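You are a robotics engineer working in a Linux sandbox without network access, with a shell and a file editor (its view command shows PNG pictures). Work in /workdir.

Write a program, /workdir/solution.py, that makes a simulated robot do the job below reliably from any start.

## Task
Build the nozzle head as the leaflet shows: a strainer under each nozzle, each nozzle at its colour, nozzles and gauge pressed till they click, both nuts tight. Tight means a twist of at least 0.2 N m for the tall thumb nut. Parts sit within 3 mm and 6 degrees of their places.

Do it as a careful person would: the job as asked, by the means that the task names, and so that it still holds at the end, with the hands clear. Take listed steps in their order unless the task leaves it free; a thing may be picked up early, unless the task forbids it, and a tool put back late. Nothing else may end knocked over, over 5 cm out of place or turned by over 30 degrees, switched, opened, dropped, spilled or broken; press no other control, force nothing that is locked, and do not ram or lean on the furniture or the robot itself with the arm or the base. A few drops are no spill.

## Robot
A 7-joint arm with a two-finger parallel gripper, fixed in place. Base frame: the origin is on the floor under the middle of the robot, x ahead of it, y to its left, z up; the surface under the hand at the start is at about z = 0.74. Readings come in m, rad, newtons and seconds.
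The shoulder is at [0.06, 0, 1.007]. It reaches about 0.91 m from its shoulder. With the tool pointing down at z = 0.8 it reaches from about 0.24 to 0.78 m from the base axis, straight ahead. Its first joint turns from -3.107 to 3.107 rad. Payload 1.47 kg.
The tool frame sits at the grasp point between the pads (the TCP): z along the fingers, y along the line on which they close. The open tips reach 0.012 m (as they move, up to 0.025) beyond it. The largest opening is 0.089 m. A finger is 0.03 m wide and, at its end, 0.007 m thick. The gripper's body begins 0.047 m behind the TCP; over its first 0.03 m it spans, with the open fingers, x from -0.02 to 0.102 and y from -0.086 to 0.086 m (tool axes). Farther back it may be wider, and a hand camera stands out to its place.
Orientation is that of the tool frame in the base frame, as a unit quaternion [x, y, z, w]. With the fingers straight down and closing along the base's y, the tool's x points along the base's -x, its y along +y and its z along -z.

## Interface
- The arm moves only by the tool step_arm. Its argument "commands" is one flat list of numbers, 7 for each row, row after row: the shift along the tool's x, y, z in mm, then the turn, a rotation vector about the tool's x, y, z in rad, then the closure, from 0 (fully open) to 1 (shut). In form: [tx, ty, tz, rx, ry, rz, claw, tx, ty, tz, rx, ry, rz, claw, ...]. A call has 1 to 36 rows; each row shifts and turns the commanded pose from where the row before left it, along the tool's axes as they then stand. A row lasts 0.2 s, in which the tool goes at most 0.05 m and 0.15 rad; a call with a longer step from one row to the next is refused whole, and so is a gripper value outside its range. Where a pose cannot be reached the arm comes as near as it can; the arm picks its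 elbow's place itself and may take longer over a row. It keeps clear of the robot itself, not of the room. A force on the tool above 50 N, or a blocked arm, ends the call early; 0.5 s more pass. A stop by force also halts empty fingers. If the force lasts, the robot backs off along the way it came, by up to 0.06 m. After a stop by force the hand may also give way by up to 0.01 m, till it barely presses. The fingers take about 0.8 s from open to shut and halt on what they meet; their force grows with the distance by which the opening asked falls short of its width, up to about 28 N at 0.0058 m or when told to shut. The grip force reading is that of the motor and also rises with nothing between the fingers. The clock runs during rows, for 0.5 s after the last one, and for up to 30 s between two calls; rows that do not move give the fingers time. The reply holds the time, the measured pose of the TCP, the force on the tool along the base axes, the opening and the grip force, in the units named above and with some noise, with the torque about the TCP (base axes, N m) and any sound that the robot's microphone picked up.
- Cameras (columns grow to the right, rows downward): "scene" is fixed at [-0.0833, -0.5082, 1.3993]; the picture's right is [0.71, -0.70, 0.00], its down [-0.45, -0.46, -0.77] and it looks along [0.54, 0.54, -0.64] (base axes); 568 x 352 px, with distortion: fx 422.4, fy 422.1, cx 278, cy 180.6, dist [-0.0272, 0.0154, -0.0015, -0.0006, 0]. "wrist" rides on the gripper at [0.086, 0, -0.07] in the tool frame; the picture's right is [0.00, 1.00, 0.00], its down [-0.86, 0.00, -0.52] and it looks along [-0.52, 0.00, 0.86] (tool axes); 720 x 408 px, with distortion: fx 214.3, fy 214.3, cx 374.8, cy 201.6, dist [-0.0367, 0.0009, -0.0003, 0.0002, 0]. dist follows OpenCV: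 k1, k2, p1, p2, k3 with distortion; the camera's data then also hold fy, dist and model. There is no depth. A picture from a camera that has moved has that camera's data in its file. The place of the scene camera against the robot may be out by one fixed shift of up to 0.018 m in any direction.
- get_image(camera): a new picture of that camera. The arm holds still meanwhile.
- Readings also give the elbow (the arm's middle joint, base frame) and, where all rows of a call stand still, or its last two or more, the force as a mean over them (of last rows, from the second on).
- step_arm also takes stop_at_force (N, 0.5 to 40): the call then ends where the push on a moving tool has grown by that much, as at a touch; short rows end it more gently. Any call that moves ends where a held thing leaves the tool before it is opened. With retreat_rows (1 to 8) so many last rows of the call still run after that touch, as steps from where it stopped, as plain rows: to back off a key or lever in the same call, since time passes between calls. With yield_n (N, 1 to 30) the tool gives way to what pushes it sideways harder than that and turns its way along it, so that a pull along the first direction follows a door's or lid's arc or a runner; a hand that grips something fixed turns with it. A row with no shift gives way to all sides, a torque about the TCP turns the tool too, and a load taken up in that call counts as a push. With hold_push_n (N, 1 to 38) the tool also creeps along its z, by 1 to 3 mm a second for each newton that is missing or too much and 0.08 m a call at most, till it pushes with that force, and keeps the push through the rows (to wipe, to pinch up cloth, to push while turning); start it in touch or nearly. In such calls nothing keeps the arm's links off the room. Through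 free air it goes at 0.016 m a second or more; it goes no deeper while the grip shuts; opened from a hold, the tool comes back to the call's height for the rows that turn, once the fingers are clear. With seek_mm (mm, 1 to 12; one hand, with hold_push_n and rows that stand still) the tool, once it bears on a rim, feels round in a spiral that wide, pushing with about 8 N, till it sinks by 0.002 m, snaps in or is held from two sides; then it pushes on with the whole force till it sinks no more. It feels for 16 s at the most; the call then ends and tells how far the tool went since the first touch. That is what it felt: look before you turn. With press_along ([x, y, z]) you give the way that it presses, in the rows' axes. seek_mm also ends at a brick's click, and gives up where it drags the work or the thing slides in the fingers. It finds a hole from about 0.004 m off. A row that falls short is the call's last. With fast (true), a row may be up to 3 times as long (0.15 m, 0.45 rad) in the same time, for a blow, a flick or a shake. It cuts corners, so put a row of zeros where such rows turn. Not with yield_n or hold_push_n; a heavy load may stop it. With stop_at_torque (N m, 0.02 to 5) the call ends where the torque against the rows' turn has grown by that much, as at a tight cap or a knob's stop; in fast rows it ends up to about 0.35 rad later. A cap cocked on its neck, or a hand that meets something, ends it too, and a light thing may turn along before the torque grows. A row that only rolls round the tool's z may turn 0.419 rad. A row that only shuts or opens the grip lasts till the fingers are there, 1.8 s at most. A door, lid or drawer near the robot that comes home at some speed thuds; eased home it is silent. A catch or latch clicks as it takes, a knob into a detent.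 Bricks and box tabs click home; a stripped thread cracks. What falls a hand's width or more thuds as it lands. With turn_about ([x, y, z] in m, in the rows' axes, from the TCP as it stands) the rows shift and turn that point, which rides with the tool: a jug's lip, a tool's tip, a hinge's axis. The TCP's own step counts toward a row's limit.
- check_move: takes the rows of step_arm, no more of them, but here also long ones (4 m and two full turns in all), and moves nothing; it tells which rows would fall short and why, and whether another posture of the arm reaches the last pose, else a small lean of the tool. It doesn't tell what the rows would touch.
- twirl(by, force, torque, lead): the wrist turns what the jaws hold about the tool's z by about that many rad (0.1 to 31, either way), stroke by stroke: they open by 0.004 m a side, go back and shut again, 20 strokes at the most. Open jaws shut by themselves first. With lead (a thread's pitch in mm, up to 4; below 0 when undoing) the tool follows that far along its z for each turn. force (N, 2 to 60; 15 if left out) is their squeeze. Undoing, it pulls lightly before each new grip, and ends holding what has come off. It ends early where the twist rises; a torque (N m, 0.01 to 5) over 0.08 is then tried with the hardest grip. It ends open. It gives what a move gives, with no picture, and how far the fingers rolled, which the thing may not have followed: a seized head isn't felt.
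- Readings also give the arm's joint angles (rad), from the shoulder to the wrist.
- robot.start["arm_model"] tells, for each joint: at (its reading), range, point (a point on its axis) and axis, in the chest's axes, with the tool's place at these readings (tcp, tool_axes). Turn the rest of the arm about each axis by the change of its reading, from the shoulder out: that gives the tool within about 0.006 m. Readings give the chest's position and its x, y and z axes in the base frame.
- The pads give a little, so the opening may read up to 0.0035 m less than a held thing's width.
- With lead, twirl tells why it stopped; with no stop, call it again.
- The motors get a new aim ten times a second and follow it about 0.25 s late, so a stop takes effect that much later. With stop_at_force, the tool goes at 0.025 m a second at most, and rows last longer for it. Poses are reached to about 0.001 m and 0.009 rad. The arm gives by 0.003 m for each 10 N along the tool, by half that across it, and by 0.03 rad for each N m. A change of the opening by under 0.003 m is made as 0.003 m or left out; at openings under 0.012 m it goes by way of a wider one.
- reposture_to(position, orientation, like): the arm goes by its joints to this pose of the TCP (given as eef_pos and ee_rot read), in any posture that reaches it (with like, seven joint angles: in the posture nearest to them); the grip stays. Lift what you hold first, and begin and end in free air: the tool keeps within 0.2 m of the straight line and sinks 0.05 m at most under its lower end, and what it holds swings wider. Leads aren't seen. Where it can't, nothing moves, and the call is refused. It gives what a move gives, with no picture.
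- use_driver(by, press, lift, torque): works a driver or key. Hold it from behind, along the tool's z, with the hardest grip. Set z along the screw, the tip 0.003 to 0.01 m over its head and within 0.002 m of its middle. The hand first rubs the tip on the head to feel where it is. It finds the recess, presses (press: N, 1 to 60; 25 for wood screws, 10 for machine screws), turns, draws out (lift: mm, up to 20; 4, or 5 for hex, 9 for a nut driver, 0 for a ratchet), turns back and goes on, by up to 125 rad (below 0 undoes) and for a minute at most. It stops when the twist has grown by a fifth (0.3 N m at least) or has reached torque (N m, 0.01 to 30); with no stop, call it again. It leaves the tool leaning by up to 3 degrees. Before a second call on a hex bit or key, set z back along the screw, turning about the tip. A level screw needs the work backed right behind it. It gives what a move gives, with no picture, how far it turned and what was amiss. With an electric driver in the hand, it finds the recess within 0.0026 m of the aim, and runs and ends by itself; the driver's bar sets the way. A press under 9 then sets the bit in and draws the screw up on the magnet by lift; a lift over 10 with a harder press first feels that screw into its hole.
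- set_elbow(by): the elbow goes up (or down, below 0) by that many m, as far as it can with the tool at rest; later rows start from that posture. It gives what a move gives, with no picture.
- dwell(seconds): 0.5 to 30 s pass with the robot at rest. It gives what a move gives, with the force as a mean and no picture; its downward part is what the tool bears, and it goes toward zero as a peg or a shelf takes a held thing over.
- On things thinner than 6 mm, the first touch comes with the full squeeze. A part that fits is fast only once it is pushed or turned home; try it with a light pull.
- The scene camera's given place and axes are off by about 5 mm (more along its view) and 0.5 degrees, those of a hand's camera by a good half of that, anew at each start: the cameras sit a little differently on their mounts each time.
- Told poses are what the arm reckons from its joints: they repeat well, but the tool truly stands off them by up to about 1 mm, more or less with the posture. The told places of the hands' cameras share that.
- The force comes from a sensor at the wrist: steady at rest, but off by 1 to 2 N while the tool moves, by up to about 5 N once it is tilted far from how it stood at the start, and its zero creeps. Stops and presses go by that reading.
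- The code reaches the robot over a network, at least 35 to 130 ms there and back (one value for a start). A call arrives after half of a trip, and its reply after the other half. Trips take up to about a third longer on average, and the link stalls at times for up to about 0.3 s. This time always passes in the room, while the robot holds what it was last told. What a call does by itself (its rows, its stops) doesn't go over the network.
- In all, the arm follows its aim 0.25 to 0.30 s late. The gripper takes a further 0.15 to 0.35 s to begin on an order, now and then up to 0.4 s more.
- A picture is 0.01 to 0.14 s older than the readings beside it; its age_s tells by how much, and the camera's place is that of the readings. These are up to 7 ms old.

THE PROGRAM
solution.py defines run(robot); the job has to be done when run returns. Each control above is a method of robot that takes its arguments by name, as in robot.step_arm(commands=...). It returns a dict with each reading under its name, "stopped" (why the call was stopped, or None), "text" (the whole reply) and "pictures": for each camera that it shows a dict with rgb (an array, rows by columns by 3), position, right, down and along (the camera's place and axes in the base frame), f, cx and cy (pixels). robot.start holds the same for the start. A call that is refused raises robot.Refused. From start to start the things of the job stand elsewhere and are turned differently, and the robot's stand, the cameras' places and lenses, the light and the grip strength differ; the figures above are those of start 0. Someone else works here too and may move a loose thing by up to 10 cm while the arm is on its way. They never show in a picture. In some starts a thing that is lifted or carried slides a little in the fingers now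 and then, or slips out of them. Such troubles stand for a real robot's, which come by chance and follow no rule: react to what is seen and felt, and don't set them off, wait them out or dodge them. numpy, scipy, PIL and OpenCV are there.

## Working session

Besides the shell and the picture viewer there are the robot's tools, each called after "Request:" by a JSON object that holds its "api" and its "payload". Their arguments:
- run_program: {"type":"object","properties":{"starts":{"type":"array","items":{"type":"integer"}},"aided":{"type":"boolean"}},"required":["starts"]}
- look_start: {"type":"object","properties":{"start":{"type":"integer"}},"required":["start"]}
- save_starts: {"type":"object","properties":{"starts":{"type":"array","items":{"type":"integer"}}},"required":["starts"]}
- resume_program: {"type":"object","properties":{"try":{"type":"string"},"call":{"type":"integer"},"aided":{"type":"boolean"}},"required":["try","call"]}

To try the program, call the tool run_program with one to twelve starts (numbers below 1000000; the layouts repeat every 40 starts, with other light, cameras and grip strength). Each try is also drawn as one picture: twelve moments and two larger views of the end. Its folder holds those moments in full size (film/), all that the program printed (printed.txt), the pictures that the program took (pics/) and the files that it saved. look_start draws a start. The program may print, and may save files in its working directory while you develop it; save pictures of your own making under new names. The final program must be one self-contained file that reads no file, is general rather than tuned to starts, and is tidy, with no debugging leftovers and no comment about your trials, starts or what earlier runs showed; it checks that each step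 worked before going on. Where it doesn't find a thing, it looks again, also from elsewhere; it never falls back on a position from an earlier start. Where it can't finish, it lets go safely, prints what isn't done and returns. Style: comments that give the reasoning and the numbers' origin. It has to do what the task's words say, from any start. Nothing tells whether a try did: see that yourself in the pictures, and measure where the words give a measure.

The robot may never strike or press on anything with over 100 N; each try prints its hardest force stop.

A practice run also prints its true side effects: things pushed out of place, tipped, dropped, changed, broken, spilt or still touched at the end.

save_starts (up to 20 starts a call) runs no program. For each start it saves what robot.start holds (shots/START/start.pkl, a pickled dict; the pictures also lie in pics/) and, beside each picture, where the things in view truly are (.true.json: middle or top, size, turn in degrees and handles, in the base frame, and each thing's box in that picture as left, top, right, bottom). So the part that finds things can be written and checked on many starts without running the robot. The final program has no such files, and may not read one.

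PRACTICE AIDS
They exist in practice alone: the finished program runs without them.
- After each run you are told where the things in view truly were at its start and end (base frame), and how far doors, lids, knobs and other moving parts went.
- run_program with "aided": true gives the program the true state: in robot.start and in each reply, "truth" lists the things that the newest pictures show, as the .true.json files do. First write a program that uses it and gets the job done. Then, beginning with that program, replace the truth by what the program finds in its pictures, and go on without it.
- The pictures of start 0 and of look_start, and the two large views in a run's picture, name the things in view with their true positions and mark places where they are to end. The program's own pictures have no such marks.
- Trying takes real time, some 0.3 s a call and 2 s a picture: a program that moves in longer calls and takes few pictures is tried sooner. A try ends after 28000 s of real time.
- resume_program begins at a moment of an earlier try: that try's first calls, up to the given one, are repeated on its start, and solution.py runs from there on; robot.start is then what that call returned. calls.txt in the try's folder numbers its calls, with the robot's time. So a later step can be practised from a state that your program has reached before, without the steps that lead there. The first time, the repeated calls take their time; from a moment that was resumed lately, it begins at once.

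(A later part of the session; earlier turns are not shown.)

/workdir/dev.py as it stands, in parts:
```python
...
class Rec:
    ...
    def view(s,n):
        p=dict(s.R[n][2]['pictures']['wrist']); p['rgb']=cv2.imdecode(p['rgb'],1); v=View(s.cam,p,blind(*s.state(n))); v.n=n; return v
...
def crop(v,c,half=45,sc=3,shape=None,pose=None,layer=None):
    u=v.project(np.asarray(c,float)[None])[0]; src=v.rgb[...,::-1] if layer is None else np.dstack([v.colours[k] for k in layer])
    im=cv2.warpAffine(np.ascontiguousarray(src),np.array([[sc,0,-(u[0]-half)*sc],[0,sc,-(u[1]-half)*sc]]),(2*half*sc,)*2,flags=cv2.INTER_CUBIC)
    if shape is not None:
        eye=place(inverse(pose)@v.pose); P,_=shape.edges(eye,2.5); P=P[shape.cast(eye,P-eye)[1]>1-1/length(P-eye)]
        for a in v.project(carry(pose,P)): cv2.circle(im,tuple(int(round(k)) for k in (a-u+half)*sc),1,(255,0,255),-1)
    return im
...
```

Request:
{"api": "run_program", "payload": {"starts": [138,134,127,137,120,123,129,130,136,124,150,133], "aided": true}}

```text
start 138: the program ran to its end; ended at 471 s after 292 calls; force stops 0; side effects: none; picture: runs/031_start138/film.png
truly, at the start (base frame, m): manifold bar middle [0.441, 0.424, 0.776], turned -74.0 degrees; thimble strainer middle [0.131, 0.768, 0.753], turned -60.0 degrees; thimble strainer middle [0.142, 0.684, 0.753], turned 74.0 degrees; thimble strainer middle [0.218, 0.509, 0.753], turned 40.0 degrees; thimble strainer middle [0.315, 0.64, 0.753], turned 15.0 degrees; keeper plate middle [0.678, 0.25, 0.756], turned -24.0 degrees; green nozzle middle [0.243, 0.551, 0.751], turned 66.0 degrees; red nozzle middle [0.16, 0.522, 0.751], turned 64.0 degrees; blue nozzle middle [0.205, 0.454, 0.751], turned -84.0 degrees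; yellow nozzle middle [0.144, 0.587, 0.751], turned 21.0 degrees; tall thumb nut middle [0.34, 0.229, 0.753], turned 173.0 degrees; tall thumb nut middle [0.367, 0.281, 0.753], turned -134.0 degrees; test gauge middle [0.559, 0.23, 0.76], turned 134.0 degrees; leaflet middle [0.602, 0.611, 0.873], turned -46.0 degrees
truly, at the end (base frame, m): manifold bar middle [0.441, 0.424, 0.776], turned -74.0 degrees; thimble strainer middle [0.131, 0.768, 0.753], turned -60.0 degrees; thimble strainer middle [0.142, 0.684, 0.753], turned 74.0 degrees; thimble strainer middle [0.218, 0.509, 0.753], turned 40.0 degrees; thimble strainer middle [0.315, 0.64, 0.753], turned 15.0 degrees; keeper plate middle [0.649, 0.187, 0.744], turned -12.0 degrees; green nozzle middle [0.243, 0.551, 0.751], turned 66.0 degrees; red nozzle middle [0.16, 0.522, 0.751], turned 64.0 degrees; blue nozzle middle [0.205, 0.454, 0.751], turned -84.0 degrees; yellow nozzle middle [0.144, 0.587, 0.751], turned 21.0 degrees; tall thumb nut middle [0.34, 0.229, 0.753], turned 173.0 degrees; tall thumb nut middle [0.367, 0.281, 0.753], turned -134.0 degrees; test gauge middle [0.559, 0.255, 0.755], turned 127.0 degrees; gauge block middle [0.619, 0.109, 0.751], turned -45.0 degrees; keeper plate rest middle [0.67, 0.236, 0.746], turned -14.0 degrees
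round 0: 1 tries
round 1: 1 tries
round 2: 1 tries
Trying again: the keeper plate is no longer where it was.
round 3: 2 tries
round 4: 1 tries
round 5: 1 tries
round 6: 1 tries
round 7: 1 tries
Trying again: the keeper plate has slipped.
round 8: 2 tries
Not fitted: strainer, strainer, strainer, strainer, red nozzle, green nozzle, blue nozzle, yellow nozzle, keeper plate, thumb nut, thumb nut, gauge.
calls 292 sim 470 real 1511 cpu 220

start 134: the program ran to its end; ended at 411 s after 269 calls; force stops 0; side effects: none; picture: runs/031_start134/film.png
truly, at the start (base frame, m): manifold bar middle [0.427, 0.403, 0.776], turned -44.0 degrees; thimble strainer middle [0.146, 0.73, 0.753], turned -117.0 degrees; thimble strainer middle [0.332, 0.678, 0.753], turned 158.0 degrees; thimble strainer middle [0.23, 0.512, 0.753], turned 39.0 degrees; thimble strainer middle [0.304, 0.599, 0.753], turned 108.0 degrees; keeper plate middle [0.663, 0.2, 0.756], turned -43.0 degrees; green nozzle middle [0.14, 0.356, 0.751], turned -146.0 degrees; red nozzle middle [-0.001, 0.566, 0.751], turned 114.0 degrees; blue nozzle middle [0.247, 0.378, 0.751], turned -101.0 degrees; yellow nozzle middle [0.184, 0.536, 0.751], turned 139.0 degrees; tall thumb nut middle [0.288, 0.192, 0.753], turned -110.0 degrees; tall thumb nut middle [0.548, 0.215, 0.753], turned -135.0 degrees; test gauge middle [0.437, 0.139, 0.76], turned 24.0 degrees; strainer block middle [0.223, 0.605, 0.748], turned -45.0 degrees
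truly, at the end (base frame, m): manifold bar middle [0.427, 0.403, 0.776], turned -44.0 degrees; thimble strainer middle [0.146, 0.73, 0.753], turned -117.0 degrees; thimble strainer middle [0.332, 0.678, 0.753], turned 158.0 degrees; thimble strainer middle [0.23, 0.512, 0.753], turned 39.0 degrees; thimble strainer middle [0.304, 0.599, 0.753], turned 108.0 degrees; keeper plate middle [0.661, 0.212, 0.752], turned -14.0 degrees; green nozzle middle [0.14, 0.356, 0.751], turned -146.0 degrees; red nozzle middle [-0.001, 0.566, 0.751], turned 114.0 degrees; blue nozzle middle [0.247, 0.378, 0.751], turned -101.0 degrees; yellow nozzle middle [0.184, 0.536, 0.751], turned 139.0 degrees; tall thumb nut middle [0.288, 0.192, 0.753], turned -110.0 degrees; tall thumb nut middle [0.545, 0.207, 0.753], turned -138.0 degrees; test gauge middle [0.437, 0.139, 0.76], turned 24.0 degrees; gauge block middle [0.583, 0.074, 0.751], turned -45.0 degrees; keeper plate rest middle [0.662, 0.2, 0.746], turned -43.0 degrees
round 0: 1 tries
round 1: 1 tries
round 2: 1 tries
round 3: 1 tries
round 4: 1 tries
round 5: 1 tries
round 6: 1 tries
round 7: 1 tries
round 8: 1 tries
Not fitted: strainer, strainer, strainer, strainer, red nozzle, green nozzle, blue nozzle, yellow nozzle, keeper plate, thumb nut, thumb nut, gauge.
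calls 269 sim 411 real 1341 cpu 198

start 127: the program ran to its end; ended at 423 s after 265 calls; force stops 0; side effects: none; picture: runs/031_start127/film.png
truly, at the start (base frame, m): manifold bar middle [0.463, 0.138, 0.776], turned -137.0 degrees; thimble strainer middle [0.708, 0.498, 0.753], turned -176.0 degrees; thimble strainer middle [0.727, 0.452, 0.753], turned 168.0 degrees; thimble strainer middle [0.519, 0.304, 0.753], turned -171.0 degrees; thimble strainer middle [0.49, 0.3, 0.753], turned -19.0 degrees; keeper plate middle [0.691, -0.147, 0.756], turned -62.0 degrees; green nozzle middle [0.454, 0.37, 0.751], turned 68.0 degrees; red nozzle middle [0.408, 0.532, 0.751], turned -98.0 degrees; blue nozzle middle [0.372, 0.307, 0.761], turned -100.0 degrees; yellow nozzle middle [0.432, 0.469, 0.751], turned -115.0 degrees; tall thumb nut middle [0.556, -0.059, 0.753], turned 126.0 degrees; tall thumb nut middle [0.494, -0.145, 0.753], turned 124.0 degrees; test gauge middle [0.369, -0.288, 0.76], turned 108.0 degrees; strainer block middle [0.585, 0.42, 0.748], turned -90.0 degrees; leaflet middle [0.754, 0.2, 0.873], turned -88.0 degrees
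truly, at the end (base frame, m): manifold bar middle [0.463, 0.138, 0.776], turned -137.0 degrees; thimble strainer middle [0.708, 0.498, 0.753], turned -176.0 degrees; thimble strainer middle [0.519, 0.304, 0.753], turned -171.0 degrees; thimble strainer middle [0.49, 0.3, 0.753], turned -19.0 degrees; keeper plate middle [0.663, -0.207, 0.744], turned -82.0 degrees; green nozzle middle [0.454, 0.37, 0.751], turned 68.0 degrees; red nozzle middle [0.408, 0.532, 0.751], turned -98.0 degrees; blue nozzle middle [0.372, 0.307, 0.761], turned -100.0 degrees; yellow nozzle middle [0.432, 0.469, 0.751], turned -115.0 degrees; tall thumb nut middle [0.556, -0.059, 0.753], turned 126.0 degrees; tall thumb nut middle [0.494, -0.145, 0.753], turned 124.0 degrees; test gauge middle [0.369, -0.288, 0.76], turned 108.0 degrees; gauge block middle [0.465, -0.21, 0.751], turned -90.0 degrees; keeper plate rest middle [0.693, -0.146, 0.746], turned -69.0 degrees
round 0: 1 tries
round 1: 1 tries
round 2: 1 tries
round 3: 1 tries
round 4: 1 tries
round 5: 1 tries
round 6: 1 tries
round 7: 1 tries
round 8: 1 tries
Not fitted: strainer, strainer, strainer, strainer, red nozzle, green nozzle, blue nozzle, yellow nozzle, keeper plate, thumb nut, thumb nut, gauge.
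calls 265 sim 423 real 1320 cpu 183

start 137: the program ran to its end; ended at 648 s after 361 calls; force stops 0; side effects: none; picture: runs/031_start137/film.png
truly, at the start (base frame, m): manifold bar middle [0.363, 0.458, 0.776], turned -169.0 degrees; thimble strainer middle [0.118, 0.785, 0.753], turned -11.0 degrees; thimble strainer middle [0.18, 0.649, 0.761], turned -40.0 degrees; thimble strainer middle [0.306, 0.792, 0.753], turned -157.0 degrees; thimble strainer middle [0.311, 0.632, 0.753], turned 162.0 degrees; keeper plate middle [0.612, 0.362, 0.756], turned -61.0 degrees; green nozzle middle [0.122, 0.589, 0.761], turned -48.0 degrees; red nozzle middle [0.091, 0.557, 0.751], turned 143.0 degrees; blue nozzle middle [0.155, 0.411, 0.761], turned -14.0 degrees; yellow nozzle middle [0.002, 0.561, 0.751], turned 55.0 degrees; tall thumb nut middle [0.399, 0.285, 0.753], turned 61.0 degrees; tall thumb nut middle [0.543, 0.263, 0.753], turned -173.0 degrees; test gauge middle [0.43, 0.228, 0.76], turned -37.0 degrees; strainer block middle [0.196, 0.636, 0.748], turned -40.0 degrees
truly, at the end (base frame, m): manifold bar middle [0.363, 0.458, 0.776], turned -169.0 degrees; thimble strainer middle [0.18, 0.649, 0.761], turned -40.0 degrees; thimble strainer middle [0.311, 0.632, 0.753], turned 162.0 degrees; keeper plate middle [0.614, 0.406, 0.754], turned -62.0 degrees; green nozzle middle [0.122, 0.589, 0.761], turned -48.0 degrees; red nozzle middle [0.091, 0.557, 0.751], turned 143.0 degrees; blue nozzle middle [0.155, 0.411, 0.761], turned -14.0 degrees; yellow nozzle middle [0.002, 0.561, 0.751], turned 55.0 degrees; tall thumb nut middle [0.399, 0.285, 0.753], turned 61.0 degrees; tall thumb nut middle [0.543, 0.263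, 0.753], turned -173.0 degrees; test gauge middle [0.43, 0.228, 0.76], turned -37.0 degrees; gauge block middle [0.548, 0.18, 0.751], turned -45.0 degrees; keeper plate rest middle [0.615, 0.36, 0.746], turned -56.0 degrees
round 0: 1 tries
round 1: 1 tries
round 2: 1 tries
round 3: 1 tries
round 4: 1 tries
round 5: 1 tries
round 6: 1 tries
Giving up: the keeper plate is nowhere to be seen.
Not fitted: strainer, strainer, strainer, strainer, red nozzle, green nozzle, blue nozzle, yellow nozzle, keeper plate, thumb nut, thumb nut, gauge.
calls 361 sim 648 real 2261 cpu 530

start 120: the program ran to its end; ended at 461 s after 260 calls; force stops 0; side effects: none; picture: runs/031_start120/film.png
truly, at the start (base frame, m): manifold bar middle [0.42, -0.01, 0.776], turned -14.0 degrees; thimble strainer middle [0.425, 0.373, 0.753], turned -113.0 degrees; thimble strainer middle [0.615, 0.36, 0.753], turned 51.0 degrees; thimble strainer middle [0.456, 0.175, 0.753], turned 3.0 degrees; thimble strainer middle [0.594, 0.171, 0.761], turned -66.0 degrees; keeper plate middle [0.563, -0.22, 0.756], turned -114.0 degrees; green nozzle middle [0.325, 0.359, 0.751], turned 93.0 degrees; red nozzle middle [0.336, 0.447, 0.751], turned 160.0 degrees; blue nozzle middle [0.382, 0.12, 0.751], turned 0.0 degrees; yellow nozzle middle [0.365, 0.264, 0.751], turned -140.0 degrees; tall thumb nut middle [0.365, -0.16, 0.753], turned -152.0 degrees; tall thumb nut middle [0.443, -0.157, 0.753], turned -121.0 degrees; test gauge middle [0.309, -0.301, 0.76], turned -141.0 degrees; gauge block middle [0.415, -0.31, 0.751], turned -90.0 degrees; keeper plate rest middle [0.563, -0.22, 0.746], turned -114.0 degrees
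truly, at the end (base frame, m): manifold bar middle [0.42, -0.01, 0.776], turned -14.0 degrees; thimble strainer middle [0.425, 0.373, 0.753], turned -113.0 degrees; thimble strainer middle [0.615, 0.36, 0.753], turned 51.0 degrees; thimble strainer middle [0.456, 0.175, 0.753], turned 3.0 degrees; thimble strainer middle [0.594, 0.171, 0.761], turned -66.0 degrees; keeper plate middle [0.617, -0.187, 0.758], turned -123.0 degrees; green nozzle middle [0.325, 0.359, 0.751], turned 93.0 degrees; red nozzle middle [0.336, 0.447, 0.751], turned 160.0 degrees; blue nozzle middle [0.382, 0.12, 0.751], turned 0.0 degrees; yellow nozzle middle [0.365, 0.264, 0.751], turned -140.0 degrees; tall thumb nut middle [0.365, -0.16, 0.753], turned -152.0 degrees; tall thumb nut middle [0.443, -0.157, 0.753], turned -121.0 degrees; test gauge middle [0.309, -0.301, 0.76], turned -141.0 degrees; keeper plate rest middle [0.562, -0.22, 0.746], turned -114.0 degrees; gauge block middle [0.415, -0.31, 0.751], turned -90.0 degrees; leaflet middle [0.784, 0.064, 0.873], turned -89.0 degrees
round 0: 1 tries
round 1: 1 tries
Trying again: the fingers missed the keeper plate.
Giving up: the keeper plate is nowhere to be seen.
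Not fitted: strainer, strainer, strainer, strainer, red nozzle, green nozzle, blue nozzle, yellow nozzle, keeper plate, thumb nut, thumb nut, gauge.
calls 260 sim 461 real 2085 cpu 503

start 123: the program ran to its end; ended at 454 s after 276 calls; force stops 0; side effects: none; picture: runs/031_start123/film.png
truly, at the start (base frame, m): manifold bar middle [0.412, 0.129, 0.776], turned 115.0 degrees; thimble strainer middle [0.589, 0.478, 0.753], turned 179.0 degrees; thimble strainer middle [0.629, 0.466, 0.753], turned -175.0 degrees; thimble strainer middle [0.535, 0.399, 0.761], turned -90.0 degrees; thimble strainer middle [0.549, 0.273, 0.753], turned -134.0 degrees; keeper plate middle [0.531, -0.164, 0.756], turned -91.0 degrees; green nozzle middle [0.387, 0.396, 0.751], turned 21.0 degrees; red nozzle middle [0.292, 0.427, 0.751], turned -135.0 degrees; blue nozzle middle [0.451, 0.381, 0.751], turned 59.0 degrees; yellow nozzle middle [0.467, 0.455, 0.751], turned 98.0 degrees; tall thumb nut middle [0.302, -0.068, 0.753], turned 23.0 degrees; tall thumb nut middle [0.537, -0.019, 0.753], turned -94.0 degrees; test gauge middle [0.315, -0.16, 0.76], turned -76.0 degrees; gauge block middle [0.415, -0.21, 0.751], turned -90.0 degrees; keeper plate rest middle [0.531, -0.164, 0.746], turned -91.0 degrees; leaflet middle [0.692, 0.136, 0.873], turned -92.0 degrees
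truly, at the end (base frame, m): manifold bar middle [0.412, 0.129, 0.776], turned 115.0 degrees; thimble strainer middle [0.589, 0.478, 0.753], turned 179.0 degrees; thimble strainer middle [0.629, 0.466, 0.753], turned -175.0 degrees; thimble strainer middle [0.535, 0.399, 0.761], turned -90.0 degrees; thimble strainer middle [0.549, 0.273, 0.753], turned -134.0 degrees; keeper plate middle [0.467, -0.201, 0.744], turned -101.0 degrees; green nozzle middle [0.387, 0.396, 0.751], turned 21.0 degrees; red nozzle middle [0.292, 0.427, 0.751], turned -135.0 degrees; blue nozzle middle [0.451, 0.381, 0.751], turned 59.0 degrees; yellow nozzle middle [0.467, 0.455, 0.751], turned 98.0 degrees; tall thumb nut middle [0.302, -0.068, 0.753], turned 23.0 degrees; tall thumb nut middle [0.537, -0.019, 0.753], turned -96.0 degrees; test gauge middle [0.315, -0.16, 0.76], turned -76.0 degrees; gauge block middle [0.414, -0.21, 0.751], turned -90.0 degrees; keeper plate rest middle [0.531, -0.163, 0.746], turned -91.0 degrees
round 0: 1 tries
round 1: 1 tries
round 2: 1 tries
round 3: 1 tries
round 4: 1 tries
round 5: 1 tries
round 6: 1 tries
round 7: 1 tries
round 8: 1 tries
Not fitted: strainer, strainer, strainer, strainer, red nozzle, green nozzle, blue nozzle, yellow nozzle, keeper plate, thumb nut, thumb nut, gauge.
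calls 276 sim 454 real 1434 cpu 215

start 129: the program ran to its end; ended at 382 s after 254 calls; force stops 0; side effects: none; picture: runs/031_start129/film.png
truly, at the start (base frame, m): manifold bar middle [0.382, 0.057, 0.776], turned -27.0 degrees; thimble strainer middle [0.567, 0.397, 0.753], turned 144.0 degrees; thimble strainer middle [0.434, 0.231, 0.753], turned 173.0 degrees; thimble strainer middle [0.636, 0.29, 0.753], turned 68.0 degrees; thimble strainer middle [0.539, 0.189, 0.753], turned 100.0 degrees; keeper plate middle [0.521, -0.258, 0.756], turned -88.0 degrees; green nozzle middle [0.414, 0.287, 0.751], turned -63.0 degrees; red nozzle middle [0.391, 0.402, 0.751], turned -64.0 degrees; blue nozzle middle [0.366, 0.201, 0.751], turned -71.0 degrees; yellow nozzle middle [0.301, 0.268, 0.761], turned -54.0 degrees; tall thumb nut middle [0.453, -0.164, 0.753], turned 101.0 degrees; tall thumb nut middle [0.331, -0.222, 0.753], turned -88.0 degrees; test gauge middle [0.25, -0.325, 0.76], turned -97.0 degrees; strainer block middle [0.485, 0.32, 0.748], turned -90.0 degrees
truly, at the end (base frame, m): manifold bar middle [0.382, 0.057, 0.776], turned -27.0 degrees; thimble strainer middle [0.567, 0.397, 0.753], turned 144.0 degrees; thimble strainer middle [0.434, 0.231, 0.753], turned 173.0 degrees; thimble strainer middle [0.636, 0.29, 0.753], turned 68.0 degrees; thimble strainer middle [0.539, 0.189, 0.753], turned 100.0 degrees; keeper plate middle [0.511, -0.262, 0.756], turned -102.0 degrees; green nozzle middle [0.414, 0.287, 0.751], turned -63.0 degrees; red nozzle middle [0.391, 0.402, 0.751], turned -64.0 degrees; blue nozzle middle [0.366, 0.201, 0.751], turned -71.0 degrees; yellow nozzle middle [0.301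, 0.268, 0.761], turned -54.0 degrees; tall thumb nut middle [0.453, -0.164, 0.753], turned 101.0 degrees; tall thumb nut middle [0.331, -0.222, 0.753], turned -88.0 degrees; test gauge middle [0.25, -0.325, 0.76], turned -97.0 degrees; gauge block middle [0.365, -0.31, 0.751], turned -90.0 degrees; keeper plate rest middle [0.518, -0.258, 0.746], turned -87.0 degrees; leaflet middle [0.681, 0.035, 0.873], turned -86.0 degrees
round 0: 1 tries
round 1: 1 tries
round 2: 1 tries
round 3: 1 tries
round 4: 1 tries
round 5: 1 tries
round 6: 1 tries
round 7: 1 tries
round 8: 1 tries
Not fitted: strainer, strainer, strainer, strainer, red nozzle, green nozzle, blue nozzle, yellow nozzle, keeper plate, thumb nut, thumb nut, gauge.
calls 254 sim 382 real 1290 cpu 175

start 130: the program ran to its end; ended at 802 s after 427 calls; force stops 0; side effects: none; picture: runs/031_start130/film.png
truly, at the start (base frame, m): manifold bar middle [0.411, 0.504, 0.776], turned 138.0 degrees; thimble strainer middle [0.266, 0.753, 0.753], turned -114.0 degrees; thimble strainer middle [0.243, 0.786, 0.753], turned 67.0 degrees; thimble strainer middle [0.233, 0.656, 0.761], turned -42.0 degrees; thimble strainer middle [0.264, 0.628, 0.761], turned -42.0 degrees; keeper plate middle [0.662, 0.251, 0.756], turned -62.0 degrees; green nozzle middle [0.181, 0.598, 0.751], turned -43.0 degrees; red nozzle middle [0.072, 0.695, 0.751], turned 75.0 degrees; blue nozzle middle [0.234, 0.502, 0.751], turned 104.0 degrees; yellow nozzle middle [0.082, 0.516, 0.751], turned -104.0 degrees; tall thumb nut middle [0.394, 0.263, 0.753], turned 162.0 degrees; tall thumb nut middle [0.447, 0.129, 0.753], turned 56.0 degrees; test gauge middle [0.535, 0.221, 0.76], turned -135.0 degrees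; strainer block middle [0.218, 0.67, 0.748], turned -42.0 degrees
truly, at the end (base frame, m): manifold bar middle [0.411, 0.504, 0.776], turned 138.0 degrees; thimble strainer middle [0.266, 0.753, 0.753], turned -114.0 degrees; thimble strainer middle [0.243, 0.786, 0.753], turned 67.0 degrees; thimble strainer middle [0.233, 0.656, 0.761], turned -42.0 degrees; thimble strainer middle [0.264, 0.628, 0.761], turned -42.0 degrees; keeper plate middle [0.3, 0.37, 0.758], turned 150.0 degrees; green nozzle middle [0.181, 0.598, 0.751], turned -43.0 degrees; red nozzle middle [0.072, 0.695, 0.751], turned 75.0 degrees; blue nozzle middle [0.232, 0.502, 0.751], turned 154.0 degrees; yellow nozzle middle [0.082, 0.516, 0.751], turned -104.0 degrees; tall thumb nut middle [0.394, 0.263, 0.753], turned 162.0 degrees; tall thumb nut middle [0.447, 0.129, 0.753], turned 56.0 degrees; test gauge middle [0.535, 0.221, 0.76], turned -135.0 degrees; strainer block middle [0.218, 0.67, 0.748], turned -42.0 degrees; gauge block middle [0.583, 0.145, 0.751], turned -45.0 degrees
round 0: 1 tries
Trying again: something is in the way to the keeper plate.
round 1: 3 tries
round 2: 1 tries
Trying again: something is in the way to the keeper plate.
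round 3: 4 tries
Trying again: the keeper plate cannot be reached.
Trying again: the keeper plate has slipped.
Giving up: the keeper plate is nowhere to be seen.
Not fitted: strainer, strainer, strainer, strainer, red nozzle, green nozzle, blue nozzle, yellow nozzle, keeper plate, thumb nut, thumb nut, gauge.
calls 427 sim 802 real 2276 cpu 523

start 136: the program ran to its end; ended at 1102 s after 554 calls; force stops 0; side effects: none; picture: runs/031_start136/film.png
truly, at the start (base frame, m): manifold bar middle [0.418, -0.012, 0.776], turned -142.0 degrees; thimble strainer middle [0.6, 0.414, 0.753], turned -97.0 degrees; thimble strainer middle [0.445, 0.25, 0.753], turned 131.0 degrees; thimble strainer middle [0.535, 0.249, 0.761], turned -90.0 degrees; thimble strainer middle [0.595, 0.264, 0.753], turned 23.0 degrees; keeper plate middle [0.544, -0.257, 0.756], turned -90.0 degrees; green nozzle middle [0.466, 0.147, 0.751], turned 146.0 degrees; red nozzle middle [0.363, 0.383, 0.751], turned 157.0 degrees; blue nozzle middle [0.305, 0.209, 0.751], turned 104.0 degrees; yellow nozzle middle [0.299, 0.321, 0.751], turned -154.0 degrees; tall thumb nut middle [0.356, -0.186, 0.753], turned -166.0 degrees; tall thumb nut middle [0.446, -0.27, 0.753], turned -18.0 degrees; test gauge middle [0.473, -0.347, 0.76], turned -39.0 degrees; leaflet middle [0.697, -0.016, 0.873], turned -92.0 degrees; keeper plate rest middle [0.544, -0.257, 0.746], turned -90.0 degrees; gauge block middle [0.415, -0.36, 0.751], turned -90.0 degrees
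truly, at the end (base frame, m): manifold bar middle [0.418, -0.012, 0.776], turned -142.0 degrees; thimble strainer middle [0.6, 0.414, 0.753], turned -97.0 degrees; thimble strainer middle [0.445, 0.25, 0.753], turned 131.0 degrees; thimble strainer middle [0.535, 0.249, 0.761], turned -90.0 degrees; thimble strainer middle [0.595, 0.264, 0.753], turned 23.0 degrees; keeper plate middle [0.562, -0.221, 0.744], turned 117.0 degrees; green nozzle middle [0.466, 0.147, 0.751], turned 146.0 degrees; red nozzle middle [0.363, 0.383, 0.751], turned 157.0 degrees; blue nozzle middle [0.305, 0.209, 0.751], turned 104.0 degrees; yellow nozzle middle [0.299, 0.321, 0.751], turned -154.0 degrees; tall thumb nut middle [0.356, -0.186, 0.753], turned -166.0 degrees; tall thumb nut middle [0.457, -0.259, 0.752], turned -60.0 degrees; test gauge middle [0.467, -0.368, 0.755], turned 19.0 degrees; keeper plate rest middle [0.515, -0.264, 0.746], turned -67.0 degrees; gauge block middle [0.415, -0.36, 0.751], turned -90.0 degrees; leaflet middle [0.7, -0.015, 0.873], turned -91.0 degrees
round 0: 1 tries
round 1: 1 tries
round 2: 1 tries
round 3: 1 tries
round 4: 1 tries
round 5: 1 tries
round 6: 1 tries
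round 7: 5 tries
round 8: 1 tries
Not fitted: strainer, strainer, strainer, strainer, red nozzle, green nozzle, blue nozzle, yellow nozzle, keeper plate, thumb nut, thumb nut, gauge.
calls 554 sim 1102 real 2927 cpu 869

start 124: the program ran to its end; ended at 543 s after 329 calls; force stops 0; side effects: none; picture: runs/031_start124/film.png
truly, at the start (base frame, m): manifold bar middle [0.33, 0.329, 0.776], turned -50.0 degrees; thimble strainer middle [0.16, 0.748, 0.753], turned 90.0 degrees; thimble strainer middle [0.343, 0.798, 0.753], turned 66.0 degrees; thimble strainer middle [0.378, 0.554, 0.753], turned 19.0 degrees; thimble strainer middle [0.386, 0.503, 0.753], turned -49.0 degrees; keeper plate middle [0.714, 0.258, 0.756], turned -44.0 degrees; green nozzle middle [0.21, 0.535, 0.751], turned 68.0 degrees; red nozzle middle [0.083, 0.57, 0.751], turned 89.0 degrees; blue nozzle middle [0.483, 0.519, 0.751], turned -35.0 degrees; yellow nozzle middle [0.175, 0.585, 0.751], turned -50.0 degrees; tall thumb nut middle [0.528, 0.268, 0.753], turned 55.0 degrees; tall thumb nut middle [0.447, 0.163, 0.753], turned 88.0 degrees; test gauge middle [0.627, 0.088, 0.76], turned 118.0 degrees; strainer block middle [0.294, 0.675, 0.748], turned -45.0 degrees
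truly, at the end (base frame, m): manifold bar middle [0.33, 0.329, 0.776], turned -50.0 degrees; thimble strainer middle [0.16, 0.748, 0.753], turned 90.0 degrees; thimble strainer middle [0.378, 0.554, 0.753], turned 19.0 degrees; thimble strainer middle [0.386, 0.503, 0.753], turned -49.0 degrees; keeper plate middle [0.673, 0.192, 0.744], turned -51.0 degrees; green nozzle middle [0.21, 0.535, 0.751], turned 68.0 degrees; red nozzle middle [0.083, 0.57, 0.751], turned 89.0 degrees; blue nozzle middle [0.482, 0.517, 0.751], turned -86.0 degrees; yellow nozzle middle [0.175, 0.585, 0.751], turned -50.0 degrees; tall thumb nut middle [0.528, 0.268, 0.753], turned 55.0 degrees; tall thumb nut middle [0.447, 0.163, 0.753], turned 88.0 degrees; test gauge middle [0.627, 0.088, 0.76], turned 118.0 degrees; gauge block middle [0.649, 0.142, 0.751], turned -52.0 degrees; keeper plate rest middle [0.716, 0.261, 0.746], turned -46.0 degrees
round 0: 1 tries
round 1: 1 tries
round 2: 1 tries
round 3: 1 tries
round 4: 1 tries
round 5: 1 tries
round 6: 1 tries
round 7: 1 tries
round 8: 1 tries
Not fitted: strainer, strainer, strainer, strainer, red nozzle, green nozzle, blue nozzle, yellow nozzle, keeper plate, thumb nut, thumb nut, gauge.
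calls 329 sim 543 real 1871 cpu 352

start 150: the program ran to its end; ended at 534 s after 275 calls; force stops 0; side effects: none; picture: runs/031_start150/film.png
truly, at the start (base frame, m): manifold bar middle [0.283, 0.492, 0.776], turned -54.0 degrees; thimble strainer middle [0.07, 0.583, 0.753], turned -14.0 degrees; thimble strainer middle [0.223, 0.774, 0.753], turned -102.0 degrees; thimble strainer middle [0.117, 0.524, 0.753], turned 57.0 degrees; thimble strainer middle [0.149, 0.606, 0.753], turned 167.0 degrees; keeper plate middle [0.526, 0.323, 0.756], turned -46.0 degrees; green nozzle middle [0.029, 0.547, 0.751], turned -18.0 degrees; red nozzle middle [-0.016, 0.695, 0.751], turned 139.0 degrees; blue nozzle middle [0.082, 0.4, 0.751], turned -149.0 degrees; yellow nozzle middle [0.022, 0.466, 0.751], turned 23.0 degrees; tall thumb nut middle [0.392, 0.28, 0.753], turned 90.0 degrees; tall thumb nut middle [0.339, 0.22, 0.753], turned 164.0 degrees; test gauge middle [0.395, 0.171, 0.76], turned 17.0 degrees; gauge block middle [0.477, 0.18, 0.751], turned -45.0 degrees; keeper plate rest middle [0.526, 0.323, 0.746], turned -46.0 degrees; leaflet middle [0.472, 0.602, 0.873], turned -40.0 degrees
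truly, at the end (base frame, m): manifold bar middle [0.283, 0.492, 0.776], turned -54.0 degrees; thimble strainer middle [0.07, 0.583, 0.753], turned -14.0 degrees; thimble strainer middle [0.223, 0.774, 0.753], turned -102.0 degrees; thimble strainer middle [0.117, 0.524, 0.753], turned 57.0 degrees; thimble strainer middle [0.149, 0.606, 0.753], turned 167.0 degrees; keeper plate middle [0.461, 0.345, 0.758], turned -66.0 degrees; green nozzle middle [0.029, 0.547, 0.751], turned -18.0 degrees; red nozzle middle [-0.016, 0.695, 0.751], turned 139.0 degrees; blue nozzle middle [0.082, 0.4, 0.751], turned -149.0 degrees; yellow nozzle middle [0.022, 0.466, 0.751], turned 23.0 degrees; tall thumb nut middle [0.392, 0.28, 0.753], turned 90.0 degrees; tall thumb nut middle [0.339, 0.22, 0.753], turned 164.0 degrees; test gauge middle [0.395, 0.171, 0.76], turned 17.0 degrees; leaflet middle [0.472, 0.602, 0.873], turned -40.0 degrees; strainer block middle [0.117, 0.711, 0.748], turned -45.0 degrees; gauge block middle [0.477, 0.18, 0.751], turned -45.0 degrees
round 0: 1 tries
round 1: 1 tries
Trying again: the fingers missed the keeper plate.
Giving up: the keeper plate is nowhere to be seen.
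Not fitted: strainer, strainer, strainer, strainer, red nozzle, green nozzle, blue nozzle, yellow nozzle, keeper plate, thumb nut, thumb nut, gauge.
calls 275 sim 534 real 2103 cpu 511

start 133: the program ran to its end; ended at 788 s after 494 calls; force stops 0; side effects: none; picture: runs/031_start133/film.png
truly, at the start (base frame, m): manifold bar middle [0.553, 0.134, 0.776], turned -99.0 degrees; thimble strainer middle [0.626, 0.422, 0.753], turned -76.0 degrees; thimble strainer middle [0.579, 0.458, 0.753], turned 46.0 degrees; thimble strainer middle [0.611, 0.355, 0.753], turned 109.0 degrees; thimble strainer middle [0.418, 0.294, 0.753], turned 108.0 degrees; keeper plate middle [0.507, -0.199, 0.756], turned -99.0 degrees; green nozzle middle [0.334, 0.292, 0.751], turned 102.0 degrees; red nozzle middle [0.416, 0.482, 0.751], turned 99.0 degrees; blue nozzle middle [0.292, 0.122, 0.751], turned 137.0 degrees; yellow nozzle middle [0.391, 0.396, 0.751], turned 64.0 degrees; tall thumb nut middle [0.379, 0.123, 0.753], turned -151.0 degrees; tall thumb nut middle [0.321, -0.012, 0.753], turned -109.0 degrees; test gauge middle [0.419, -0.089, 0.76], turned 128.0 degrees; strainer block middle [0.535, 0.42, 0.748], turned -90.0 degrees
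truly, at the end (base frame, m): manifold bar middle [0.553, 0.134, 0.776], turned -99.0 degrees; thimble strainer middle [0.626, 0.422, 0.753], turned -76.0 degrees; thimble strainer middle [0.579, 0.458, 0.753], turned 46.0 degrees; thimble strainer middle [0.611, 0.355, 0.753], turned 109.0 degrees; thimble strainer middle [0.418, 0.294, 0.753], turned 108.0 degrees; keeper plate middle [0.484, -0.167, 0.744], turned 96.0 degrees; green nozzle middle [0.334, 0.292, 0.751], turned 102.0 degrees; red nozzle middle [0.416, 0.482, 0.751], turned 99.0 degrees; blue nozzle middle [0.292, 0.122, 0.751], turned 137.0 degrees; yellow nozzle middle [0.391, 0.396, 0.751], turned 64.0 degrees; tall thumb nut middle [0.379, 0.123, 0.753], turned -151.0 degrees; tall thumb nut middle [0.321, -0.012, 0.753], turned -109.0 degrees; test gauge middle [0.419, -0.089, 0.76], turned 128.0 degrees; gauge block middle [0.411, -0.208, 0.751], turned -86.0 degrees; keeper plate rest middle [0.633, -0.112, 0.746], turned -159.0 degrees
round 0: 1 tries
Trying again: something is in the way to the keeper plate.
round 1: 3 tries
round 2: 1 tries
round 3: 1 tries
Trying again: something is in the way to the keeper plate.
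Trying again: something is in the way to the keeper plate.
Trying again: the keeper plate has slipped.
Trying again: something is in the way to the keeper plate.
Trying again: something is in the way to the keeper plate.
round 4: 9 tries
Trying again: something is in the way to the keeper plate.
round 5: 3 tries
round 6: 1 tries
round 7: 1 tries
Trying again: something is in the way to the keeper plate.
Trying again: something is in the way to the keeper plate.
round 8: 4 tries
Not fitted: strainer, strainer, strainer, strainer, red nozzle, green nozzle, blue nozzle, yellow nozzle, keeper plate, thumb nut, thumb nut, gauge.
calls 494 sim 788 real 1916 cpu 264
```

```bash
cd /workdir; for s in 120 150 130 137; do echo "--- $s"; f=runs/031_start$s/log.txt; n=$(grep -n "DROP" $f | tail -1 | cut -d: -f1); tail -n +$n $f | grep -v -E "refresh|sightings (thumb|gauge|strainer|red|green|blue|yellow)|f16" | head -22 | sed -e 's/keeper plate/P/; s/  */ /g' | cut -c1-140; done
```

```text
--- 120
[109 176s] DROP [ 498. -194. 127.]
[110 178s] step_arm {} | None ['heard: thud'] z 125.7 gap 44.4 F [0. 0. 1.]
[111 179s] trouble the P has slipped
[111 179s] recover
[112 180s] ===== plate round 2 try 1
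[118 187s] recognise P f0 0.09 at [ 587. -142. 16.] tilt 0 err [31. 44.3 5. ] ttilt 25 dyaw -179.8
[118 187s] recognise P f0 0.08 at [ 567. -168. 4.] tilt 0 err [10.6 18.2 -7. ] ttilt 25 dyaw -179.6
[118 187s] sightings P [(0.31, 556, -186, 10)]
[125 205s] recognise P f0 0.43 at [ 556. -186. 11.] tilt 22 err [-0.3 -0.2 -0.3] ttilt 25 dyaw -179.7
[125 205s] plan_fitting inf None
[125 205s] plan_staging inf None
[125 205s] PINCH 3.5 (36, 0)
[129 214s] follow P 0.41 moved [-0.7 -0.4 0. ] at [ 555. -187. 11.] tilt 22 err [-1. -0.5 -0.3] ttilt 25 dyaw -179.8
[132 220s] !!! Trying again: the fingers missed the P.
[132 220s] recover
[134 224s] ===== plate round 2 try 2
[141 231s] recognise P f0 0.12 at [ 554. -185. 16.] tilt 0 err [-3. 2.4 -2. ] ttilt 90 dyaw -177.1
[141 231s] sightings P []
[141 231s] sightings P [(0.18, 427, -60, 32)]
[141 231s] sightings P []
[198 308s] sightings P []
[198 308s] sightings P []
--- 150
[107 182s] DROP [392. 330. 107.]
[109 186s] trouble the P has slipped
[109 186s] recover
[110 187s] ===== plate round 2 try 1
[116 194s] recognise P f0 0.10 at [377. 347. 4.] tilt 0 err [-22.1 4.4 -8. ] ttilt 27 dyaw 13.3
[116 194s] recognise P f0 0.10 at [377. 347. 4.] tilt 0 err [-22.1 4.4 -8. ] ttilt 27 dyaw 13.2
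[116 194s] sightings P [(0.56, 400, 343, 11), (0.25, 414, 309, 11), (0.17, 385, 375, 11)]
[122 211s] recognise P f0 0.72 at [400. 343. 11.] tilt 27 err [ 0.5 -0.2 -0.7] ttilt 27 dyaw -179.5
[122 211s] recognise thumb nut f0 0.82 at [332. 280. 13.] tilt 0 err [ 0. -0.3 0. ] ttilt 0
[122 211s] plan_fitting inf None
[122 211s] plan_staging inf None
[122 211s] PINCH 3.0 (36, 0)
[126 220s] follow P 0.59 moved [ 0.1 -0.1 0. ] at [400. 343. 11.] tilt 27 err [ 0.7 -0.3 -0.7] ttilt 27 dyaw -179.5
[129 226s] !!! Trying again: the fingers missed the P.
[129 226s] recover
[131 229s] ===== plate round 2 try 2
[138 236s] recognise P f0 0.11 at [386. 380. 16.] tilt 0 err [-15. 34.6 -2. ] ttilt 90 dyaw 179.5
[138 236s] recognise P f0 0.14 at [409. 347. 16.] tilt 0 err [ 7.9 2.2 -2. ] ttilt 90 dyaw 179.6
[138 236s] sightings P []
[138 236s] sightings P []
[138 236s] sightings P [(0.24, 229, 509, 48), (0.22, 299, 402, 48), (0.17, 171, 568, 48)]
[145 270s] recognise P f0 0.15 at [210. 537. 16.] tilt 0 err [-190.8 192.4 -2. ] ttilt 90 dyaw -168.5
--- 130
[232 384s] DROP [600. 297. 105.]
[234 387s] trouble the P has slipped
[234 387s] recover
[235 389s] ===== plate round 4 try 1
[242 397s] recognise P f0 0.59 at [614. 277. -4.] tilt 90 err [-10.9 -7.6 -16.3] ttilt 26 dyaw -97.7
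[242 397s] plan_fitting inf None
[242 397s] plan_staging inf None
[242 397s] PINCH inf None
[242 397s] !!! Trying again: the P cannot be reached.
[242 397s] recover
[243 403s] ===== plate round 4 try 2
[250 411s] recognise P f0 0.03 at [588. 261. 16.] tilt 0 err [-37.4 -23.6 4. ] ttilt 26 dyaw -98.5
[250 411s] recognise P f0 0.04 at [549. 242. 16.] tilt 0 err [-76. -43.3 4. ] ttilt 26 dyaw -97.3
[250 411s] sightings P [(0.34, 625, 285, 11), (0.16, 585, 345, 11)]
[258 434s] recognise P f0 0.54 at [625. 285. 11.] tilt 27 err [ 0.1 0.4 -1. ] ttilt 26 dyaw 0.5
[258 434s] plan_fitting inf None
[258 434s] plan_staging inf None
[258 434s] PINCH 4.2 (36, 0)
[262 442s] follow P 0.58 moved [ 0.2 -0.1 0. ] at [625. 285. 11.] tilt 27 err [ 0.2 0.3 -1. ] ttilt 26 dyaw 0.3
[266 449s] lift [-80. 0. 40.]
[271 459s] step_arm {'stop_at_force': 3} | row 6: [] z 29.3 gap 15.0 F [ 0. -0. 1.]
[271 459s] !!! Trying again: the P has slipped.
--- 137
[228 383s] DROP [560. 393. 86.]
[230 386s] trouble the P has slipped
[230 386s] recover
[231 388s] ===== plate round 7 try 1
[239 397s] recognise P f0 0.07 at [523. 449. 16.] tilt 0 err [-31.3 43.2 2. ] ttilt 13 dyaw 0.5
[239 397s] recognise P f0 0.11 at [541. 431. 4.] tilt 0 err [-13.4 25.4 -10. ] ttilt 13 dyaw -0.1
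[239 397s] sightings P [(0.22, 553, 408, 13)]
[239 397s] sightings P []
[239 397s] sightings P []
[290 474s] sightings P [(0.16, 553, 407, 16), (0.15, 579, 406, -4)]
[290 474s] sightings P [(0.16, 553, 407, 16), (0.15, 579, 406, -4)]
[290 474s] sightings P []
[290 474s] sightings P []
[340 554s] sightings P [(0.27, 550, 407, 16)]
[340 554s] sightings P [(0.27, 550, 407, 16)]
[350 599s] recognise P f0 0.17 at [553. 407. 14.] tilt 13 err [-0.9 1.4 -0.4] ttilt 13 dyaw 0.4
[350 599s] sightings P [(0.28, 554, 408, 12)]
[358 626s] recognise P f0 0.16 at [573. 369. 4.] tilt 0 err [ 19.2 -36.9 -10. ] ttilt 13 dyaw 0.2
[358 626s] recognise P f0 0.03 at [531. 420. 16.] tilt 0 err [-23.4 14.4 2. ] ttilt 13 dyaw 49.7
[358 626s] sightings P []
[358 626s] !!! Giving up: the P is nowhere to be seen.
[358 626s] recover
```

```bash
cd /workdir; for s in 133; do echo "--- $s"; f=runs/031_start$s/log.txt; awk '/round 4 try 1/{f=1} f' $f | grep -v -E "refresh|sightings (thumb|gauge|strainer|red|green|blue|yellow)|f16|recover|let go" | head -62 | sed -e 's/keeper plate/P/; s/  */ /g' | cut -c1-130; done
```

```text
--- 133
[187 304s] ===== plate round 4 try 1
[194 311s] recognise P f0 0.08 at [ 441. -213. 16.] tilt 0 err [-3.4 7.7 7. ] ttilt 0 dyaw -164.6
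[194 311s] recognise P f0 0.10 at [ 442. -214. 4.] tilt 0 err [-2.4 6.6 -5. ] ttilt 0 dyaw -169.0
[194 311s] sightings P [(0.49, 444, -221, 8)]
[200 329s] recognise P f0 0.62 at [ 444. -221. 8.] tilt 1 err [ 0.3 -0.1 -0.5] ttilt 0 dyaw 0.6
[200 329s] plan_fitting 6.6 (0, 0)
[200 329s] plan_staging 5.9 (0, 0)
[204 335s] follow P 0.58 moved [-0.2 -0.1 0. ] at [ 444. -221. 8.] tilt 1 err [ 0.1 -0.1 -0.5] ttilt 0 dyaw 0.6
[206 340s] step_arm {'stop_at_force': 5} | row 9: [] z 34.2 gap 49.6 F [-0. 0. 1.]
[206 340s] !!! Trying again: something is in the way to the P.
[207 341s] ===== plate round 4 try 2
[214 348s] recognise P f0 0.45 at [ 445. -221. 9.] tilt 1 err [ 0.5 -0.1 -0.1] ttilt 0 dyaw 0.7
[214 348s] plan_fitting 9.2 (0, 0)
[214 348s] plan_staging 8.4 (0, 0)
[214 348s] PINCH 2.5 (36, 0)
[214 348s] SHOVE P
[219 367s] ===== plate round 4 try 3
[226 375s] recognise P f0 0.68 at [ 357. -261. 6.] tilt 2 err [ 0.5 -0.5 -0.5] ttilt 1 dyaw -0.1
[226 375s] plan_fitting 6.7 (1, 0)
[226 375s] plan_staging 5.6 (-1, 0)
[231 383s] follow P 0.64 moved [0.1 0.6 0. ] at [ 358. -261. 6.] tilt 2 err [ 0.6 0.1 -0.5] ttilt 1 dyaw -0.1
[233 386s] step_arm {'stop_at_force': 5} | row 7: [] z 44.8 gap 50.0 F [-0. 0. 1.]
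[233 386s] !!! Trying again: something is in the way to the P.
[234 388s] ===== plate round 4 try 4
[240 394s] recognise P f0 0.59 at [ 358. -262. 6.] tilt 2 err [ 0.6 0.5 -0.7] ttilt 1 dyaw -0.2
[240 394s] plan_fitting 9.9 (-1, 0)
[240 394s] plan_staging 9.3 (-1, 0)
[240 394s] PINCH 2.2 (36, 0)
[245 402s] follow P 0.51 moved [0.4 0.1 0. ] at [ 358. -261. 6.] tilt 2 err [ 1. 0.6 -0.7] ttilt 1 dyaw -0.4
[249 408s] lift [ 0. 0. 40.]
[250 409s] step_arm {} | row 1: the held thing left the tool [] z 41.2 gap 0.0 F [0. 0. 0.]
[250 409s] !!! Trying again: the P has slipped.
[251 410s] ===== plate round 4 try 5
[257 417s] recognise P f0 0.51 at [ 357. -262. 6.] tilt 3 err [-0.1 0.3 -1.4] ttilt 1 dyaw -0.1
[257 417s] plan_fitting 9.9 (-2, 0)
[257 417s] plan_staging 9.5 (-2, 0)
[261 424s] follow P 0.47 moved [-0.2 -0.9 0. ] at [ 357. -263. 6.] tilt 3 err [-0.3 -0.6 -1.4] ttilt 1 dyaw -0.1
[263 427s] step_arm {'stop_at_force': 5} | row 6: [] z 46.1 gap 50.4 F [0. 0. 1.]
[263 427s] !!! Trying again: something is in the way to the P.
[264 428s] ===== plate round 4 try 6
[270 435s] recognise P f0 0.55 at [ 357. -262. 6.] tilt 2 err [ 0.1 -0.4 -0.9] ttilt 1 dyaw -0.5
[270 435s] plan_fitting 10.2 (-2, 0)
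[270 435s] plan_staging 8.9 (-2, 0)
[270 435s] PINCH 2.0 (36, 0)
[270 435s] SHOVE P
[275 453s] ===== plate round 4 try 7
[282 460s] recognise P f0 0.49 at [ 446. -221. 8.] tilt 3 err [ 0.7 0.4 -0.8] ttilt 3 dyaw 0.0
[282 460s] plan_fitting 10.0 (3, 0)
[282 460s] plan_staging 8.5 (3, 0)
[286 467s] follow P 0.55 moved [0.4 0.2 0. ] at [ 446. -220. 8.] tilt 3 err [ 1.1 0.6 -0.8] ttilt 3 dyaw 0.0
[288 471s] step_arm {'stop_at_force': 5} | row 9: [] z 34.3 gap 49.6 F [-0. 1. 2.]
[288 471s] !!! Trying again: something is in the way to the P.
[289 472s] ===== plate round 4 try 8
[296 480s] recognise P f0 0.56 at [ 446. -220. 8.] tilt 3 err [ 0.7 0.6 -0.7] ttilt 3 dyaw 0.2
[296 480s] plan_fitting 11.1 (2, 0)
[296 480s] plan_staging 9.6 (8, 10)
[296 480s] PINCH 4.1 (36, 10)
[300 487s] follow P 0.53 moved [ 0.9 -0.2 0. ] at [ 447. -221. 8.] tilt 3 err [ 1.6 0.4 -0.7] ttilt 3 dyaw 0.1
[304 494s] lift [ 0. 0. 40.]
[311 506s] ===== plate round 4 try 9
[318 514s] recognise P f0 0.60 at [ 561. -150. 6.] tilt 1 err [ 0.3 0.3 -1. ] ttilt 1 dyaw 0.0
[318 514s] plan_fitting 4.1 (1, 0)
```

```bash
cd /workdir; export OMP_NUM_THREADS=1 OPENBLAS_NUM_THREADS=1; cat > t101.py <<'E'
from dev import *
ims=[]
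for run,ns,c in (('031_start120',(137,141),(556,-186,18)),('031_start150',(134,138),(400,343,18)),('031_start137',(235,239),(554,406,14)),('031_start137',(346,350),(554,406,14)),('031_start130',(238,242),(625,285,11)),('031_start133',(197,204),(444,-221,8))):
    r=Rec(run)
    pp=[n for n in r.pics if ns[0]-1<=n<=ns[1]+1]
    for n in (pp[0],pp[-1]):
        im=cv2.resize(crop(r.view(n),np.array(c,float),170,1),(320,320)); cv2.putText(im,f'{run[-3:]} {n}',(4,18),0,.6,(0,0,255),2); ims.append(im)
cv2.imwrite('o.png',np.vstack([np.hstack(ims[i:i+4]) for i in range(0,len(ims),4)]))
E
python t101.py; grep -n -A4 "def is_upright" src/a_geometry.py; sed -n '/^def box/,$p' src/a_geometry.py
```

```text
52:def is_upright(pose):
53-    """Whether the pose's z axis is vertical, either way up."""
54-    return abs(pose[2, 2]) > 0.999
55-
56-
def box(colour, xs, ys, zs, sharp=True):
    low, high = np.array([xs, ys, zs], float).T
    return colour, tuple((low + high) / 2), tuple((high - low) / 2), False, sharp


class Shape:
    """A union of coloured boxes and upright cylinders, for both seeing and avoiding a thing."""

    def __init__(self, *solids):
        self.solids = solids
        self.colour, self.centre, self.half, self.round, self.sharp = map(np.array, zip(*solids))
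        self.low = (self.centre - self.half).min(0)
        self.high = (self.centre + self.half).max(0)
        self.middle = (self.low + self.high) / 2
        self.radius = length(self.high - self.low) / 2
        self.frame = np.stack(grid(*np.linspace(self.low, self.high, 3).T), 1)  # points of its bounding box

    def joined(self, other, offset):
        return Shape(*self.solids, *((colour, centre + offset, *more) for colour, centre, *more in other.solids))

    def distance(self, points):
        """The signed distance from points in the shape's frame to its surface."""
        offset = np.abs(points[:, None] - self.centre)
        out = offset - self.half
        radial = np.hypot(offset[..., 0], offset[..., 1]) - self.half[:, 0]
        out[..., 0] = np.where(self.round, radial, out[..., 0])
        out[..., 1] = np.where(self.round, -np.inf, out[..., 1])
        return (length(np.maximum(out, 0)) + np.minimum(out.max(-1), 0)).min(1)

    def cast(self, eye, rays):
        """For rays from the eye: the solid that each meets first (or -1), and after how many
        ray lengths."""
        start = np.reshape(eye, (-1, 1, 3)) - self.centre
        rays = np.where(np.abs(rays) < 1e-9, 1e-9, rays)[:, None]
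        halfway, span = -start / rays, self.half / np.abs(rays)
        enter, leave = (halfway - span).max(-1), (halfway + span).min(-1)
        flat = (rays[..., :2] ** 2).sum(-1)
        nearest = -(start * rays)[..., :2].sum(-1) / flat
        chord = nearest ** 2 - ((start[..., :2] ** 2).sum(-1) - self.half[:, 0] ** 2) / flat
        root = np.sqrt(np.maximum(chord, 0))
        enter = np.where(self.round, np.maximum(enter, nearest - root), enter)
        leave = np.where(self.round, np.minimum(leave, nearest + root), leave)
        enter = np.where(enter < leave, enter, np.inf)
        depth = enter.min(1)
        return np.where(np.isfinite(depth), enter.argmin(1), -1), depth

    def edges(self, eye, spacing):
        """Points on the rims, side outlines and box edges of the sharp solids, with tangents."""
        points, tangents = [], []

        def line(a, b):
            count = int(length(b - a) / (2 * spacing))
            points.append(a + np.outer((np.arange(count) + 0.5) / max(count, 1), b - a))
            tangents.append(np.tile((b - a) / length(b - a), (count, 1)))

        for centre, half, is_round in zip(*(a[self.sharp] for a in (self.centre, self.half, self.round))):
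            if is_round:
                angles = np.linspace(0, 2 * np.pi, int(2 * np.pi * half[0] / spacing), endpoint=False)
                spokes = turn(Z, angles)[:, :3, 0]
                for end in (1, -1) if half[2] > 0.1 else (1,):
                    points.append(centre + half[0] * spokes + end * half[2] * Z)
                    tangents.append(np.cross(Z, spokes))
                graze = np.arccos(min(1.0, half[0] / length((eye - centre)[:2])))
                for spoke in turn(Z, heading(eye - centre) + np.array([graze, -graze]))[:, :3, 0]:
                    line(centre + half * (spoke - Z), centre + half * (spoke + Z))
            else:
                for axis, a, b in itertools.product(range(3), (1, -1), (1, -1)):
                    if np.roll([1, a, b], axis)[2] < 0 and half[2] < 0.1:
                        continue
                    line(centre + half * np.roll([-1, a, b], axis), centre + half * np.roll([1, a, b], axis))
        return np.concatenate(points), np.concatenate(tangents)

    def extent(self, ways):
        """How far the shape stands out from its origin in each of these directions."""
        x, y, z = np.moveaxis(np.abs(ways[..., None, :]) * self.half, -1, 0)
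        return (ways @ self.centre.T + np.where(self.round, np.hypot(x, y), x + y) + z).max(-1)

    def lowest(self, pose):
        return pose[..., 2, 3] - self.extent(-pose[..., 2, :3])
```

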